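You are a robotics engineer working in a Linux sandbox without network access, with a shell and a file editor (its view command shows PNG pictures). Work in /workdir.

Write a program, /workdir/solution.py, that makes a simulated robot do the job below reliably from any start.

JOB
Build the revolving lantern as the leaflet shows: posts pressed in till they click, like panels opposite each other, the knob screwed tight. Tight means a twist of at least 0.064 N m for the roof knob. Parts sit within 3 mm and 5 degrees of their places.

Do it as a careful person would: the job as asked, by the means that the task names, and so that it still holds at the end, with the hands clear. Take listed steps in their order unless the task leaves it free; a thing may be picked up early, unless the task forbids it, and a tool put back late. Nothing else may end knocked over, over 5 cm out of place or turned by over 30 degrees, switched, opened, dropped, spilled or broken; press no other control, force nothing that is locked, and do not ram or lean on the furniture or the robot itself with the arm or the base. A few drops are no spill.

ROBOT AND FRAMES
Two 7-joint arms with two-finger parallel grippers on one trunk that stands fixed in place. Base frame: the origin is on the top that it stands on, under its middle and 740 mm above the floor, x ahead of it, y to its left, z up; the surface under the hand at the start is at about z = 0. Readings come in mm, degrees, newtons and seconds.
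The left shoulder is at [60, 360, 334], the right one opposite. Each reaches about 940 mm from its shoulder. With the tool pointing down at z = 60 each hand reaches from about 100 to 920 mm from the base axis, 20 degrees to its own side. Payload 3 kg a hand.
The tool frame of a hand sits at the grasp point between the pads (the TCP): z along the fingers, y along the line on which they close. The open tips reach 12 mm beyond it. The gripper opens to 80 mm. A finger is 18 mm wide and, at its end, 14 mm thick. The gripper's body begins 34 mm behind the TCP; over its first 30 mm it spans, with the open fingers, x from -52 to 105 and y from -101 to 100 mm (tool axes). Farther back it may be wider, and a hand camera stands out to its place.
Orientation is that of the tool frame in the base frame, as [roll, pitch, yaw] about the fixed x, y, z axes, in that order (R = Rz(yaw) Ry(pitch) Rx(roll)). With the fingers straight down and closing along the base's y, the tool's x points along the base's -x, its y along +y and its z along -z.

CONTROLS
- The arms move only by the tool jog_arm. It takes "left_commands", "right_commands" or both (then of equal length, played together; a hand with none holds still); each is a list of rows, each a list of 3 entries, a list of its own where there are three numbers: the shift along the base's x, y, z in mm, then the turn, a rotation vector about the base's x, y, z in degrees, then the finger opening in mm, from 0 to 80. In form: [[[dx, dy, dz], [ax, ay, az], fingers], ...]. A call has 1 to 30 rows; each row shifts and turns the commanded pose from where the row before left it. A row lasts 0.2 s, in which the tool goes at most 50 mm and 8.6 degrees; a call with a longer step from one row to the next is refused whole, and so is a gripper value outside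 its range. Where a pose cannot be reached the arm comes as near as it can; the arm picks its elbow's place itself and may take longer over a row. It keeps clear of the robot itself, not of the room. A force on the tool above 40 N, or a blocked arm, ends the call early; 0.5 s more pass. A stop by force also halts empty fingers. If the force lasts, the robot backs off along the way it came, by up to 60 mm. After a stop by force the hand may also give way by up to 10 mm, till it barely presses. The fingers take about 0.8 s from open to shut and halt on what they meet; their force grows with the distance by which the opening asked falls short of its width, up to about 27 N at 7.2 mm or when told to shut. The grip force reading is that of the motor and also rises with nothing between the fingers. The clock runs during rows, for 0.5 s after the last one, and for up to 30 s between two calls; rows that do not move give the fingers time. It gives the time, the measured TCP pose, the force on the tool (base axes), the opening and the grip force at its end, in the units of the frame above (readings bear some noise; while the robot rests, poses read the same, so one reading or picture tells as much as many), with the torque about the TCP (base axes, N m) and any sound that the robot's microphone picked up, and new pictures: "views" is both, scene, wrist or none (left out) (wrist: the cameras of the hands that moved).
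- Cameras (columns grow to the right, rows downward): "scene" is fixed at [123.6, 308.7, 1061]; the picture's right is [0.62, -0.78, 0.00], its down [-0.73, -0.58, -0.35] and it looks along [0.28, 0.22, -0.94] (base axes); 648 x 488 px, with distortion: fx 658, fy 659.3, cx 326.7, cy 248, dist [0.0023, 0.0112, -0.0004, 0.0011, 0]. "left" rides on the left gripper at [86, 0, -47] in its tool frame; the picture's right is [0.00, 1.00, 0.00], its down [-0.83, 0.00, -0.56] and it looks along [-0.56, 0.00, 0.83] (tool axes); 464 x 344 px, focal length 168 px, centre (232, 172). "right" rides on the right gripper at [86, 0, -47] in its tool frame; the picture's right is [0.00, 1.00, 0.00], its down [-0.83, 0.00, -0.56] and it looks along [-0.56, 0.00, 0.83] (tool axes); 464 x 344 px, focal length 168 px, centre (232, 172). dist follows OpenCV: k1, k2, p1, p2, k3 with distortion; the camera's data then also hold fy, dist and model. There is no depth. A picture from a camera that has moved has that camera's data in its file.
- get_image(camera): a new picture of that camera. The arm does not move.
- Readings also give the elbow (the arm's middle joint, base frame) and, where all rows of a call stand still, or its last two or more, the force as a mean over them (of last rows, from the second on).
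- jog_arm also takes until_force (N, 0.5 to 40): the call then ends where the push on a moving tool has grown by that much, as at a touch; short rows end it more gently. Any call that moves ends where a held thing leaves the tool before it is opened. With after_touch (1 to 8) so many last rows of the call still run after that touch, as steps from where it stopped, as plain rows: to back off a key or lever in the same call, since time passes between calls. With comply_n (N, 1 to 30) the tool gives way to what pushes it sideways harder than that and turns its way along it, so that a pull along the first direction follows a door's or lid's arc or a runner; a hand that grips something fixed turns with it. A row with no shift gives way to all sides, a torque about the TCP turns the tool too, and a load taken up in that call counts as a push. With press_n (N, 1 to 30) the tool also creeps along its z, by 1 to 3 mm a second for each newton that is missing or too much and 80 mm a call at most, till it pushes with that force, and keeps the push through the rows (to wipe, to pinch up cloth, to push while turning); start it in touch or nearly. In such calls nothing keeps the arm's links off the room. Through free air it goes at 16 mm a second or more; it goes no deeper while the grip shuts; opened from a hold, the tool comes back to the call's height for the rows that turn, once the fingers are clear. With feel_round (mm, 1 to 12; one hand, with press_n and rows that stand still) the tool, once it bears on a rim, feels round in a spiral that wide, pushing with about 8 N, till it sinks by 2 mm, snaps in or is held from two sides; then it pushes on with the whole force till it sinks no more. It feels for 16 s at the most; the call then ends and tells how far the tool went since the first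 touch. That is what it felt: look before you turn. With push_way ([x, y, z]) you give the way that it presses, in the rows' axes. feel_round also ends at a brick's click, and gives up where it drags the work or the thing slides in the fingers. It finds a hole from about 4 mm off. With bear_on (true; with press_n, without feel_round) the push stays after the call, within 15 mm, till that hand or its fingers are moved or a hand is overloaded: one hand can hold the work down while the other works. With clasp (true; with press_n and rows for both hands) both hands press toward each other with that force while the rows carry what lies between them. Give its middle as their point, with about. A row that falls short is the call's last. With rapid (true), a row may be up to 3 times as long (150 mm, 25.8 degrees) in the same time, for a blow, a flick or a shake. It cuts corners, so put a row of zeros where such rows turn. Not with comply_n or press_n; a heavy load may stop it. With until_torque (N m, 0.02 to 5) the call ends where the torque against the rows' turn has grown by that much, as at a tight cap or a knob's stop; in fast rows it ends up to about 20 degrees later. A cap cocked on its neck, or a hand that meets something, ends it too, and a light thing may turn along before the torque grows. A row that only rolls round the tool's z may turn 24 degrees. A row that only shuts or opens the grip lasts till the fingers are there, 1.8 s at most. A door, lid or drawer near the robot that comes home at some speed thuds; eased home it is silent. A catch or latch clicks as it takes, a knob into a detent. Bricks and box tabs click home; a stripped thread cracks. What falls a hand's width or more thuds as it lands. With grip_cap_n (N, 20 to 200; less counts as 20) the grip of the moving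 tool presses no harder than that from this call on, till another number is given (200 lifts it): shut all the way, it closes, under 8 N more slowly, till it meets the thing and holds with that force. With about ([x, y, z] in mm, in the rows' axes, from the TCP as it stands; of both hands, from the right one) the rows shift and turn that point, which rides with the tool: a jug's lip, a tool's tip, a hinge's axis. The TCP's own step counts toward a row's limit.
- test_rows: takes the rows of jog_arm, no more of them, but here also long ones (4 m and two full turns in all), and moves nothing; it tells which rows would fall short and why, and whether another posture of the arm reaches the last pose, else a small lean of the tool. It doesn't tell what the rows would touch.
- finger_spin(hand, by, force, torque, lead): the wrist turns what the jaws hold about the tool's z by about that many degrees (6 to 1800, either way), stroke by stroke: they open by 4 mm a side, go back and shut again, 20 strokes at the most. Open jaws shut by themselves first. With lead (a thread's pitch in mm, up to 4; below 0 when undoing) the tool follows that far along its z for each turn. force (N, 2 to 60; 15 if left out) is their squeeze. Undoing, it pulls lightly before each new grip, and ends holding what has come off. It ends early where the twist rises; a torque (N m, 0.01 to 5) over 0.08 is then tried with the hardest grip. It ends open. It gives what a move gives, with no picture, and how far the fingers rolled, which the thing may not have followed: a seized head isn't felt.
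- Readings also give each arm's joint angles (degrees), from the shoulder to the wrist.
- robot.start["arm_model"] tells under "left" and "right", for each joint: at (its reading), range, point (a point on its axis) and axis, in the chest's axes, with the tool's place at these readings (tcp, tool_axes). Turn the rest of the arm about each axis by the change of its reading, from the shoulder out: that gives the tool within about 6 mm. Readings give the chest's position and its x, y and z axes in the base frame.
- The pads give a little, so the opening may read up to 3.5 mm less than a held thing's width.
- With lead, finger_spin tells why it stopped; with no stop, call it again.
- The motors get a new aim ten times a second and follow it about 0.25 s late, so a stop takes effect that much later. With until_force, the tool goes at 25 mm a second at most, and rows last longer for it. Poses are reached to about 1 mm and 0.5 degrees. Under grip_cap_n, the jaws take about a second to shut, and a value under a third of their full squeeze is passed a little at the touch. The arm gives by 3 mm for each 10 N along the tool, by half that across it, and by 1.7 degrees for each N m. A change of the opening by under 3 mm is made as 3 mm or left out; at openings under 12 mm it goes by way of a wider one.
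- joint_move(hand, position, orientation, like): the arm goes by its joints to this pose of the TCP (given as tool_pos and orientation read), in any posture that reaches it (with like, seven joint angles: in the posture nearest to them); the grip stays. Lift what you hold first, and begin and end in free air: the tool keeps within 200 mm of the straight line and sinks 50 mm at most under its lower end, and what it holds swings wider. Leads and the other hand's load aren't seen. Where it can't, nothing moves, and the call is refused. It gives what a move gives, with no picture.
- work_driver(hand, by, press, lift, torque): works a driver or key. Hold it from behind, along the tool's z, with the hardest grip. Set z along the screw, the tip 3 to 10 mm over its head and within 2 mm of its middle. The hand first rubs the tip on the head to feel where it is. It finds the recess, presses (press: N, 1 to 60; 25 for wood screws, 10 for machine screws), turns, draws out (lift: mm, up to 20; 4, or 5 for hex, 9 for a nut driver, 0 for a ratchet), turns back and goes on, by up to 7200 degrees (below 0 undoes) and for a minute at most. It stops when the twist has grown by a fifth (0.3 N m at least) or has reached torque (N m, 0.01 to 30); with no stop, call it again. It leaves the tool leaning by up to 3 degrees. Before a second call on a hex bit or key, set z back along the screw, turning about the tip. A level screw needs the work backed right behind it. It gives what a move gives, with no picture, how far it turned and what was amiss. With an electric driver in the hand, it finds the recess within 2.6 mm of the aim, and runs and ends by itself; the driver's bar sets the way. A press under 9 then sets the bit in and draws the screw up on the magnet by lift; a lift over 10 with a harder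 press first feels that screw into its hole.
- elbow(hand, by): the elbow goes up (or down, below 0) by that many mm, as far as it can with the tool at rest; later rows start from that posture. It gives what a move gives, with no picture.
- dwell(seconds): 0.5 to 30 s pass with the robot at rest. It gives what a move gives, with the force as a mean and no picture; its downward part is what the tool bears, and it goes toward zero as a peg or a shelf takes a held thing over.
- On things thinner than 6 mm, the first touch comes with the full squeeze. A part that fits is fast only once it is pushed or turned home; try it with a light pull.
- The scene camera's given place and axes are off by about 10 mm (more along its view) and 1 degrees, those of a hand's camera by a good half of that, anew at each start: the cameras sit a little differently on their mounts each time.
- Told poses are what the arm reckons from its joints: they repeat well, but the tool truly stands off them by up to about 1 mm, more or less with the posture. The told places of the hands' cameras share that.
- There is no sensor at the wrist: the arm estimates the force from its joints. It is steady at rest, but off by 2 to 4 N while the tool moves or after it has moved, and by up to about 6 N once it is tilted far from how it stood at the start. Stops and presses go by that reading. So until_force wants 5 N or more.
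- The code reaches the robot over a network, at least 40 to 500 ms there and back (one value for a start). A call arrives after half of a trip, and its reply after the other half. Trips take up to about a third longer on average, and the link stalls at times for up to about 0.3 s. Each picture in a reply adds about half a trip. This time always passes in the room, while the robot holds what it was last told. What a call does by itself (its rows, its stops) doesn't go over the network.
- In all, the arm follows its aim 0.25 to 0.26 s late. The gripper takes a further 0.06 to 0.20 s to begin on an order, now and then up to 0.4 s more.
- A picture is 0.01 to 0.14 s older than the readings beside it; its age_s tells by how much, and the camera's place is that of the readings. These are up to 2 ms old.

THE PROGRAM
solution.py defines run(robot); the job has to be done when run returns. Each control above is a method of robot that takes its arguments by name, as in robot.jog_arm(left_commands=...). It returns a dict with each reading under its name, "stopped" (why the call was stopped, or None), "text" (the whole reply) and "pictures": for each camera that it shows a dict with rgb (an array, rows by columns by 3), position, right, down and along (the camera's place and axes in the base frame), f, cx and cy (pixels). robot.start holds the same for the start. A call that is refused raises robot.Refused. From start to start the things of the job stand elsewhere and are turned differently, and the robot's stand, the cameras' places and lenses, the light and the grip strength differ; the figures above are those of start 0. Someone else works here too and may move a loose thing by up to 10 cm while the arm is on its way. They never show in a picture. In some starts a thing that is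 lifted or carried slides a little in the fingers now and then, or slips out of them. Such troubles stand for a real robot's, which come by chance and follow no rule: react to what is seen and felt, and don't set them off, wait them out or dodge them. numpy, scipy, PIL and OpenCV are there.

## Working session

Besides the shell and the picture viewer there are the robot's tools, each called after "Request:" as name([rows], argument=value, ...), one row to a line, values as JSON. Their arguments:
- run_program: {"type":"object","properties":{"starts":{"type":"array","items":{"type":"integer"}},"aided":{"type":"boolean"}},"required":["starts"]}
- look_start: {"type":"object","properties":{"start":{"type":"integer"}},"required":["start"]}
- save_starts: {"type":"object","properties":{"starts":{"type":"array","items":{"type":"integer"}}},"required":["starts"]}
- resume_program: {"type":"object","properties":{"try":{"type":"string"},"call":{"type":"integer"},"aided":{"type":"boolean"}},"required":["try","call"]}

Start 0 reads:
clock: 0.0
left_tool_pos: [69.4, 780.2, 253.4]
left_orientation: [179.8, 0.1, 180.0]
left_wrist_force: [0.0, 0.0, 0.0]
left_moment: [0.0, 0.0, 0.0]
left_finger_gap: 80.1
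left_grasp_force: 0.0
left_joint angles: [-90.3, -15.7, 1.6, 148.5, 0.7, 47.0, -89.2]
left_elbow: [62.1, 354.1, 661.0]
right_tool_pos: [480.1, 69.5, 272.8]
right_orientation: [-180.0, 0.0, -180.0]
right_wrist_force: [0.0, 0.0, 0.0]
right_moment: [0.0, 0.0, 0.0]
right_finger_gap: 80.1
right_grasp_force: 0.2
right_joint angles: [41.4, 12.3, 4.5, 111.6, -1.1, 56.1, 46.4]
right_elbow: [167.1, -257.0, 625.0]
chest position: [0.1, -0.2, 334.2]
chest axes: [[1.0, -0.0002, 0.0], [0.0002, 1.0, 0.0], [0.0, 0.0, 1.0]]
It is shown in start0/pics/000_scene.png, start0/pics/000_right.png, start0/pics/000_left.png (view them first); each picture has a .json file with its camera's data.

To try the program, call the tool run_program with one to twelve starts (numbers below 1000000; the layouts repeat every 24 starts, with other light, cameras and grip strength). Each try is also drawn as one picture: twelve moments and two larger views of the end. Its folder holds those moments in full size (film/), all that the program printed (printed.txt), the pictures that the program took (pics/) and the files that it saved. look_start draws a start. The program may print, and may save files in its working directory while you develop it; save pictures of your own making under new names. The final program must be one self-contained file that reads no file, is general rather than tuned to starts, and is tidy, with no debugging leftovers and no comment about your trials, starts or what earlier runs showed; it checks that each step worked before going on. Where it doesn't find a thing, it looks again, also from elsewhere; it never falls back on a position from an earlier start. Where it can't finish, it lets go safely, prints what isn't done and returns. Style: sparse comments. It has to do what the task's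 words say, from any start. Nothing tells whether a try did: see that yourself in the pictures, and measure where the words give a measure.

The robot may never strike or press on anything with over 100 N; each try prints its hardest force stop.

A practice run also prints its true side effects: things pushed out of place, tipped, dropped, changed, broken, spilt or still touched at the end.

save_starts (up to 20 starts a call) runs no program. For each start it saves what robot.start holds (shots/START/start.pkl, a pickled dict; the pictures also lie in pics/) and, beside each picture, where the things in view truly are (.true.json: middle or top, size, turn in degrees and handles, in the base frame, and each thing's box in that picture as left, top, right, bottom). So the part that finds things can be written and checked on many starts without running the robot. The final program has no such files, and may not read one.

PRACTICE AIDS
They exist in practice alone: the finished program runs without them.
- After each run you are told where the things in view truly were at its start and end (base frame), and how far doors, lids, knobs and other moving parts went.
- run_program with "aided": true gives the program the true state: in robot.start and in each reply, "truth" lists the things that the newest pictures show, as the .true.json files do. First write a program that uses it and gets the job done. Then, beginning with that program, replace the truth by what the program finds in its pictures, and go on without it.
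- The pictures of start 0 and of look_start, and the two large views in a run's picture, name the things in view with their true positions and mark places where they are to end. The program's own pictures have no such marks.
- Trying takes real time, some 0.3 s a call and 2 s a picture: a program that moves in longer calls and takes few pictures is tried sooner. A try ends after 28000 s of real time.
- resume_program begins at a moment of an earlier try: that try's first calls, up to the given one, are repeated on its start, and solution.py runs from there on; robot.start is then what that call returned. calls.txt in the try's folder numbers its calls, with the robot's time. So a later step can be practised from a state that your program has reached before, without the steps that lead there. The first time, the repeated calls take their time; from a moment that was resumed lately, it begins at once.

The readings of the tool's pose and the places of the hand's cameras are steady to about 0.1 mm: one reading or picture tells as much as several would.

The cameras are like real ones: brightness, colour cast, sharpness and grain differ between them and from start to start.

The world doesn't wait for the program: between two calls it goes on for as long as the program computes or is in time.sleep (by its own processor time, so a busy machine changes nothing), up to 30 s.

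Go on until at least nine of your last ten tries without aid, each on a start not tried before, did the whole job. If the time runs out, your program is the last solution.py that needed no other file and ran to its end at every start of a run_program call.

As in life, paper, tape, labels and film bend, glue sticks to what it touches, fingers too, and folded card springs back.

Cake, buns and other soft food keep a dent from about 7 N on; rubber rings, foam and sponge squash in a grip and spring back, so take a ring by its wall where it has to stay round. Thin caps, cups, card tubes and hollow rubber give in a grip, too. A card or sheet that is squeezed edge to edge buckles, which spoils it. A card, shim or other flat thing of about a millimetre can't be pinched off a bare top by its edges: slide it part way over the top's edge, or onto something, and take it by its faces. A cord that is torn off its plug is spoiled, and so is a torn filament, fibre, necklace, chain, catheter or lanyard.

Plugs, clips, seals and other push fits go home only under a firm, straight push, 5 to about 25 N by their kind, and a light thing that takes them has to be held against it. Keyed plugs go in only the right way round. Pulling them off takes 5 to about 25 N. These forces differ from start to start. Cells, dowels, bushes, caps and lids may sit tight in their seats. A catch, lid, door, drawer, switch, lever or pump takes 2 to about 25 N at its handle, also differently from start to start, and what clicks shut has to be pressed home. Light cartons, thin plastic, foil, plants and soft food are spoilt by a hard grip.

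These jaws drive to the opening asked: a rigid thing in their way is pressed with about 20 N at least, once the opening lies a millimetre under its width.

```bash
cd /workdir; ls -laR . | head -50; cat start0/pics/*.json; nproc; free -g; python3 -V; pip list 2>/dev/null
```

```text
.:
total 16
drwxr-xr-x  4 agent agent 4096 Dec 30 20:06 .
drwxr-xr-x 22 root  root  4096 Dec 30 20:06 ..
drwxr-xr-x  2 agent agent 4096 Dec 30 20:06 pics
drwxr-xr-x  3 agent agent 4096 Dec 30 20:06 start0

./pics:
total 8
drwxr-xr-x 2 agent agent 4096 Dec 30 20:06 .
drwxr-xr-x 4 agent agent 4096 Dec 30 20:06 ..

./start0:
total 12
drwxr-xr-x 3 agent agent 4096 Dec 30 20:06 .
drwxr-xr-x 4 agent agent 4096 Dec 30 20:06 ..
drwxr-xr-x 2 agent agent 4096 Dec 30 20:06 pics

./start0/pics:
total 1016
drwxr-xr-x 2 agent agent   4096 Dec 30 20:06 .
drwxr-xr-x 3 agent agent   4096 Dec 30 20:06 ..
-rw-r--r-- 1 agent agent    191 Jan  1  1970 000_left.json
-rw-r--r-- 1 agent agent 283538 Jan  1  1970 000_left.png
-rw-r--r-- 1 agent agent    192 Jan  1  1970 000_right.json
-rw-r--r-- 1 agent agent 249082 Jan  1  1970 000_right.png
-rw-r--r-- 1 agent agent    272 Jan  1  1970 000_scene.json
-rw-r--r-- 1 agent agent 479974 Jan  1  1970 000_scene.png
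{"position": [-16.1, 779.7, 300.4], "right": [-0.0003, 1.0, 0.0023], "down": [0.826, -0.0011, 0.5636], "along": [0.5636, 0.0021, -0.826], "f": 167.5, "cx": 232.0, "cy": 172.0, "age_s": 0.043}{"position": [395.4, 69.5, 319.1], "right": [-0.0007, 1.0, -0.0002], "down": [0.8267, 0.0006, 0.5626], "along": [0.5626, 0.0002, -0.8267], "f": 167.5, "cx": 232.0, "cy": 172.0, "age_s": 0.031}{"position": [123.6, 308.7, 1061.0], "right": [0.6197, -0.7848, 0.0], "down": [-0.7343, -0.5798, -0.353], "along": [0.277, 0.2187, -0.9356], "f": 658.0, "cx": 326.7, "cy": 248.0, "fy": 659.3, "dist": [0.0023, 0.0112, -0.0004, 0.0011, 0], "model": "radial", "age_s": 0.048}2
               total        used        free      shared  buff/cache   available
Mem:               3           0           3           0           0           3
Swap:              0           0           0
Python 3.13.15
```

View /workdir/start0/pics/000_scene.png

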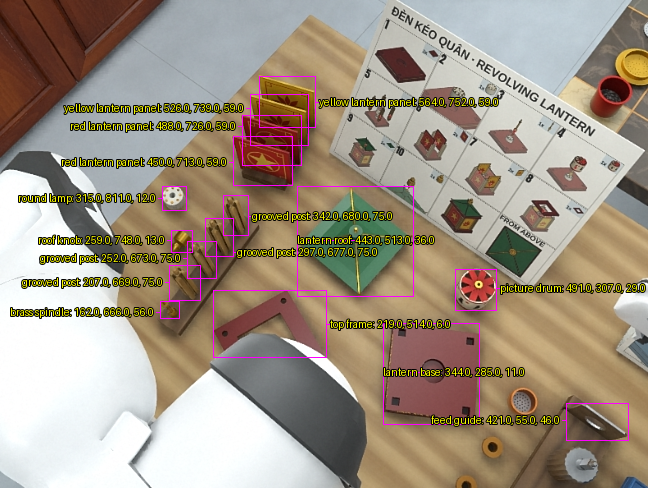

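View /workdir/start0/pics/000_right.png

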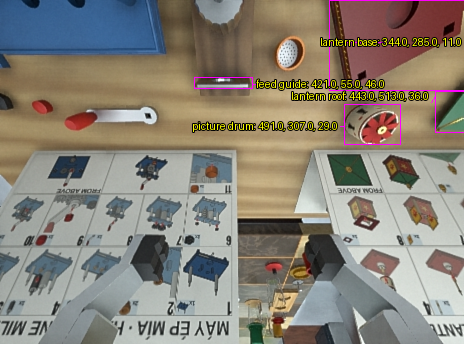

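View /workdir/start0/pics/000_left.png

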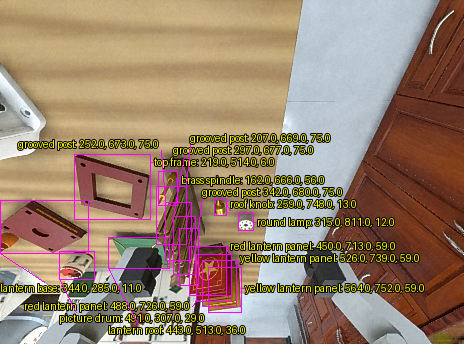

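Request:
save_starts(starts=[0,1,2,3,4,5,6,7,8,9,10,11])

```text
shots/0: start.pkl, pics/000_scene.true.json, pics/000_right.true.json, pics/000_left.true.json
shots/1: start.pkl, pics/000_scene.true.json, pics/000_right.true.json, pics/000_left.true.json
shots/2: start.pkl, pics/000_scene.true.json, pics/000_right.true.json, pics/000_left.true.json
shots/3: start.pkl, pics/000_scene.true.json, pics/000_right.true.json, pics/000_left.true.json
shots/4: start.pkl, pics/000_scene.true.json, pics/000_right.true.json, pics/000_left.true.json
shots/5: start.pkl, pics/000_scene.true.json, pics/000_right.true.json, pics/000_left.true.json
shots/6: start.pkl, pics/000_scene.true.json, pics/000_right.true.json, pics/000_left.true.json
shots/7: start.pkl, pics/000_scene.true.json, pics/000_right.true.json, pics/000_left.true.json
shots/8: start.pkl, pics/000_scene.true.json, pics/000_right.true.json, pics/000_left.true.json
shots/9: start.pkl, pics/000_scene.true.json, pics/000_right.true.json, pics/000_left.true.json
shots/10: start.pkl, pics/000_scene.true.json, pics/000_right.true.json, pics/000_left.true.json
shots/11: start.pkl, pics/000_scene.true.json, pics/000_right.true.json, pics/000_left.true.json
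```

Request:
save_starts(starts=[12,13,14,15,16,17,18,19,20,21,22,23])

```text
shots/12: start.pkl, pics/000_scene.true.json, pics/000_right.true.json, pics/000_left.true.json
shots/13: start.pkl, pics/000_scene.true.json, pics/000_right.true.json, pics/000_left.true.json
shots/14: start.pkl, pics/000_scene.true.json, pics/000_right.true.json, pics/000_left.true.json
shots/15: start.pkl, pics/000_scene.true.json, pics/000_right.true.json, pics/000_left.true.json
shots/16: start.pkl, pics/000_scene.true.json, pics/000_right.true.json, pics/000_left.true.json
shots/17: start.pkl, pics/000_scene.true.json, pics/000_right.true.json, pics/000_left.true.json
shots/18: start.pkl, pics/000_scene.true.json, pics/000_right.true.json, pics/000_left.true.json
shots/19: start.pkl, pics/000_scene.true.json, pics/000_right.true.json, pics/000_left.true.json
shots/20: start.pkl, pics/000_scene.true.json, pics/000_right.true.json, pics/000_left.true.json
shots/21: start.pkl, pics/000_scene.true.json, pics/000_right.true.json, pics/000_left.true.json
shots/22: start.pkl, pics/000_scene.true.json, pics/000_right.true.json, pics/000_left.true.json
shots/23: start.pkl, pics/000_scene.true.json, pics/000_right.true.json, pics/000_left.true.json
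```

```bash
cd /workdir; ls shots/0 shots/0/pics; cat shots/0/pics/000_scene.true.json; python3 -c "
import pickle
d=pickle.load(open('shots/0/start.pkl','rb'))
for k,v in d.items():
    if k!='pictures': print(k,':',v)
print({k:{a:(b if a!='rgb' else b.shape) for a,b in v.items()} for k,v in d['pictures'].items()})
"; python3 -c "import numpy,scipy,cv2,PIL;print(numpy.__version__,scipy.__version__,cv2.__version__,PIL.__version__)"; python3 -c "import matplotlib"
```

```text
shots/0:
pics
start.pkl

shots/0/pics:
000_left.json
000_left.png
000_left.true.json
000_right.json
000_right.png
000_right.true.json
000_scene.json
000_scene.png
000_scene.true.json
{"time_s": 0.0, "things": [{"name": "lantern base", "centre": [344.0, 285.0, 11.0], "size": [140.0, 140.0, 22.0], "yaw": -150.0, "tilt": 0, "foot_top_z": [0.0, 22.0], "box": [383, 323, 479, 424]}, {"name": "red lantern panel", "centre": [450.0, 713.0, 59.0], "size": [98.0, 3.0, 108.0], "yaw": -71.0, "tilt": 2, "foot_top_z": [5.0, 113.0], "box": [233, 136, 292, 185]}, {"name": "yellow lantern panel", "centre": [526.0, 739.0, 59.0], "size": [98.0, 3.0, 108.0], "yaw": -71.0, "tilt": 2, "foot_top_z": [5.0, 113.0], "box": [250, 94, 308, 145]}, {"name": "red lantern panel", "centre": [488.0, 726.0, 59.0], "size": [98.0, 3.0, 108.0], "yaw": -71.0, "tilt": 2, "foot_top_z": [5.0, 113.0], "box": [242, 115, 301, 165]}, {"name": "yellow lantern panel", "centre": [564.0, 752.0, 59.0], "size": [98.0, 3.0, 108.0], "yaw": -71.0, "tilt": 2, "foot_top_z": [5.0, 113.0], "box": [259, 76, 315, 127]}, {"name": "round lamp", "centre": [315.0, 811.0, 12.0], "size": [36.0, 36.0, 24.0], "yaw": -50.0, "tilt": 0, "foot_top_z": [0.0, 24.0], "box": [162, 186, 186, 210]}, {"name": "brass spindle", "centre": [162.0, 666.0, 56.0], "size": [14.0, 14.0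, 104.0], "yaw": -85.0, "tilt": 0, "foot_top_z": [4.0, 108.0], "box": [160, 301, 179, 318]}, {"name": "picture drum", "centre": [491.0, 307.0, 29.0], "size": [57.0, 56.0, 58.0], "yaw": 103.0, "tilt": 0, "foot_top_z": [0.0, 58.0], "box": [455, 269, 496, 310]}, {"name": "top frame", "centre": [219.0, 514.0, 6.0], "size": [136.0, 136.0, 11.0], "yaw": 68.0, "tilt": 0, "foot_top_z": [0.0, 11.0], "box": [213, 290, 326, 357]}, {"name": "lantern roof", "centre": [443.0, 513.0, 36.0], "size": [132.0, 132.0, 72.0], "yaw": -94.0, "tilt": 0, "foot_top_z": [0.0, 72.0], "box": [297, 186, 413, 296]}, {"name": "grooved post", "centre": [342.0, 680.0, 75.0], "size": [18.0, 18.0, 137.0], "yaw": -85.0, "tilt": 0, "foot_top_z": [6.0, 143.0], "box": [223, 195, 248, 235]}, {"name": "grooved post", "centre": [297.0, 677.0, 75.0], "size": [18.0, 18.0, 137.0], "yaw": -85.0, "tilt": 0, "foot_top_z": [6.0, 143.0], "box": [205, 218, 233, 256]}, {"name": "grooved post", "centre": [252.0, 673.0, 75.0], "size": [18.0, 18.0, 137.0], "yaw": -85.0, "tilt": 0, "foot_top_z": [6.0, 143.0], "box": [187, 241, 216, 278]}, {"name": "grooved post", "centre": [207.0, 669.0, 75.0], "size": [18.0, 18.0, 137.0], "yaw": -85.0, "tilt": 0, "foot_top_z": [6.0, 143.0], "box": [169, 265, 200, 300]}, {"name": "roof knob", "centre": [259.0, 748.0, 13.0], "size": [26.0, 26.0, 36.0], "yaw": 168.0, "tilt": 90, "foot_top_z": [0.0, 26.0], "box": [171, 230, 192, 252]}, {"name": "feed guide", "centre": [421.0, 55.0, 46.0], "size": [72.0, 3.0, 84.0], "yaw": -90.0, "tilt": 2, "foot_top_z": [4.0, 88.0], "box": [566, 403, 628, 440]}]}stopped : None
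text : clock: 0.0
left_tool_pos: [69.4, 780.2, 253.4]
left_orientation: [179.8, 0.1, 180.0]
left_wrist_force: [0.0, 0.0, 0.0]
left_moment: [0.0, 0.0, 0.0]
left_finger_gap: 80.1
left_grasp_force: 0.0
left_joint angles: [-90.3, -15.7, 1.6, 148.5, 0.7, 47.0, -89.2]
left_elbow: [62.1, 354.1, 661.0]
right_tool_pos: [480.1, 69.5, 272.8]
right_orientation: [-180.0, 0.0, -180.0]
right_wrist_force: [0.0, 0.0, 0.0]
right_moment: [0.0, 0.0, 0.0]
right_finger_gap: 80.1
right_grasp_force: 0.2
right_joint angles: [41.4, 12.3, 4.5, 111.6, -1.1, 56.1, 46.4]
right_elbow: [167.1, -257.0, 625.0]
chest position: [0.1, -0.2, 334.2]
chest axes: [[1.0, -0.0002, 0.0], [0.0002, 1.0, 0.0], [0.0, 0.0, 1.0]]
clock : 0.0
left_tool_pos : [69.4, 780.2, 253.4]
left_orientation : [179.8, 0.1, 180.0]
left_wrist_force : [0.0, 0.0, 0.0]
left_moment : [0.0, 0.0, 0.0]
left_finger_gap : 80.1
left_grasp_force : 0.0
left_joint angles : [-90.3, -15.7, 1.6, 148.5, 0.7, 47.0, -89.2]
left_elbow : [62.1, 354.1, 661.0]
right_tool_pos : [480.1, 69.5, 272.8]
right_orientation : [-180.0, 0.0, -180.0]
right_wrist_force : [0.0, 0.0, 0.0]
right_moment : [0.0, 0.0, 0.0]
right_finger_gap : 80.1
right_grasp_force : 0.2
right_joint angles : [41.4, 12.3, 4.5, 111.6, -1.1, 56.1, 46.4]
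right_elbow : [167.1, -257.0, 625.0]
chest position : [0.1, -0.2, 334.2]
chest axes : [[1.0, -0.0002, 0.0], [0.0002, 1.0, 0.0], [0.0, 0.0, 1.0]]
arm_model : {'left': {'at': [-90.34, -15.71, 1.62, 148.5, 0.67, 47.03, -89.25], 'range': [[-164.0, 164.0], [-99.0, 99.0], [-164.0, 164.0], [6.0, 174.0], [-164.0, 164.0], [-33.0, 179.0], [-209.0, 119.0]], 'point': [[60.0, 360.0, 0.0], [60.0, 360.0, 0.0], [60.5, 274.4, 304.2], [62.4, 353.8, 326.6], [68.0, 691.6, 126.2], [68.0, 691.6, 126.2], [69.3, 779.9, 19.5]], 'axis': [[0.0, 0.0, -1.0], [-1.0, -0.0059, 0.0], [-0.0016, 0.2707, -0.9627], [-0.9997, 0.0212, 0.0076], [-0.0104, -0.7337, 0.6794], [-0.9999, 0.0133, -0.001], [-0.001, -0.003, 1.0]], 'slides': [False, False, False, False, False, False, False], 'tcp': [69.4, 780.2, -80.5], 'tool_axes': [[-1.0, 0.0001, -0.001], [0.0001, 1.0, 0.003], [0.001, 0.003, -1.0]]}, 'right': {'at': [41.42, 12.32, 4.45, 111.57, -1.13, 56.14, 46.4], 'range': [[-164.0, 164.0], [-99.0, 99.0], [-164.0, 164.0], [6.0, 174.0], [-164.0, 164.0], [-33.0, 179.0], [-209.0, 119.0]], 'point': [[60.0, -360.0, 0.0], [60.0, -360.0, 0.0], [110.6, -315.4, 308.8], [166.6, -257.4, 291.2], [419.4, 5.7, 145.8], [419.4, 5.7, 145.8], [480.1, 69.4, 38.8]], 'axis': [[0.0, 0.0, 1.0], [-0.6615, 0.7499, 0.0], [0.1601, 0.1412, 0.977], [-0.7164, 0.6975, 0.0166], [0.5727, 0.6014, -0.557], [-0.7241, 0.6897, 0.0002], [0.0, 0.0003, -1.0]], 'slides': [False, False, False, False, False, False, False], 'tcp': [480.1, 69.5, -61.2], 'tool_axes': [[-1.0, 0.0, 0.0], [0.0, 1.0, 0.0003], [0.0, 0.0003, -1.0]]}}
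{'scene': {'position': array([ 123.6,  308.7, 1061. ]), 'right': array([ 0.6197, -0.7848,  0.    ]), 'down': array([-0.7343, -0.5798, -0.353 ]), 'along': array([ 0.277 ,  0.2187, -0.9356]), 'f': 658.0, 'cx': 326.7, 'cy': 248.0, 'fy': 659.3, 'dist': array([ 0.0023,  0.0112, -0.0004,  0.0011,  0.    ]), 'model': 'radial', 'age_s': 0.048, 'rgb': (488, 648, 3)}, 'right': {'position': array([395.4,  69.5, 319.1]), 'right': array([-7.e-04,  1.e+00, -2.e-04]), 'down': array([8.267e-01, 6.000e-04, 5.626e-01]), 'along': array([ 5.626e-01,  2.000e-04, -8.267e-01]), 'f': 167.5, 'cx': 232.0, 'cy': 172.0, 'age_s': 0.031, 'rgb': (344, 464, 3)}, 'left': {'position': array([-16.1, 779.7, 300.4]), 'right': array([-3.0e-04,  1.0e+00,  2.3e-03]), 'down': array([ 0.826 , -0.0011,  0.5636]), 'along': array([ 0.5636,  0.0021, -0.826 ]), 'f': 167.5, 'cx': 232.0, 'cy': 172.0, 'age_s': 0.043, 'rgb': (344, 464, 3)}}
2.3.5 1.16.1 4.12.0 12.3.0Traceback (most recent call last):
  File "<string>", line 1, in <module>
    import matplotlib
ModuleNotFoundError: No module named 'matplotlib'
```

```bash
cd /workdir; mkdir -p tmp; python3 -c "
import cv2,numpy as np
for k in range(4):
    ims=[cv2.imread(f'shots/{i}/pics/000_scene.png') for i in range(k*6,k*6+6)]
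    for i,im in enumerate(ims): cv2.putText(im,str(k*6+i),(5,25),0,0.8,(0,0,255),2)
    cv2.imwrite(f'tmp/m{k}.png',np.vstack([np.hstack(ims[:3]),np.hstack(ims[3:])]))
im=cv2.imread('shots/0/pics/000_scene.png')
cv2.imwrite('tmp/leaf.png',cv2.resize(im[0:290,325:648],None,fx=4,fy=4,interpolation=cv2.INTER_CUBIC))
"
```

```text
(no output)
```

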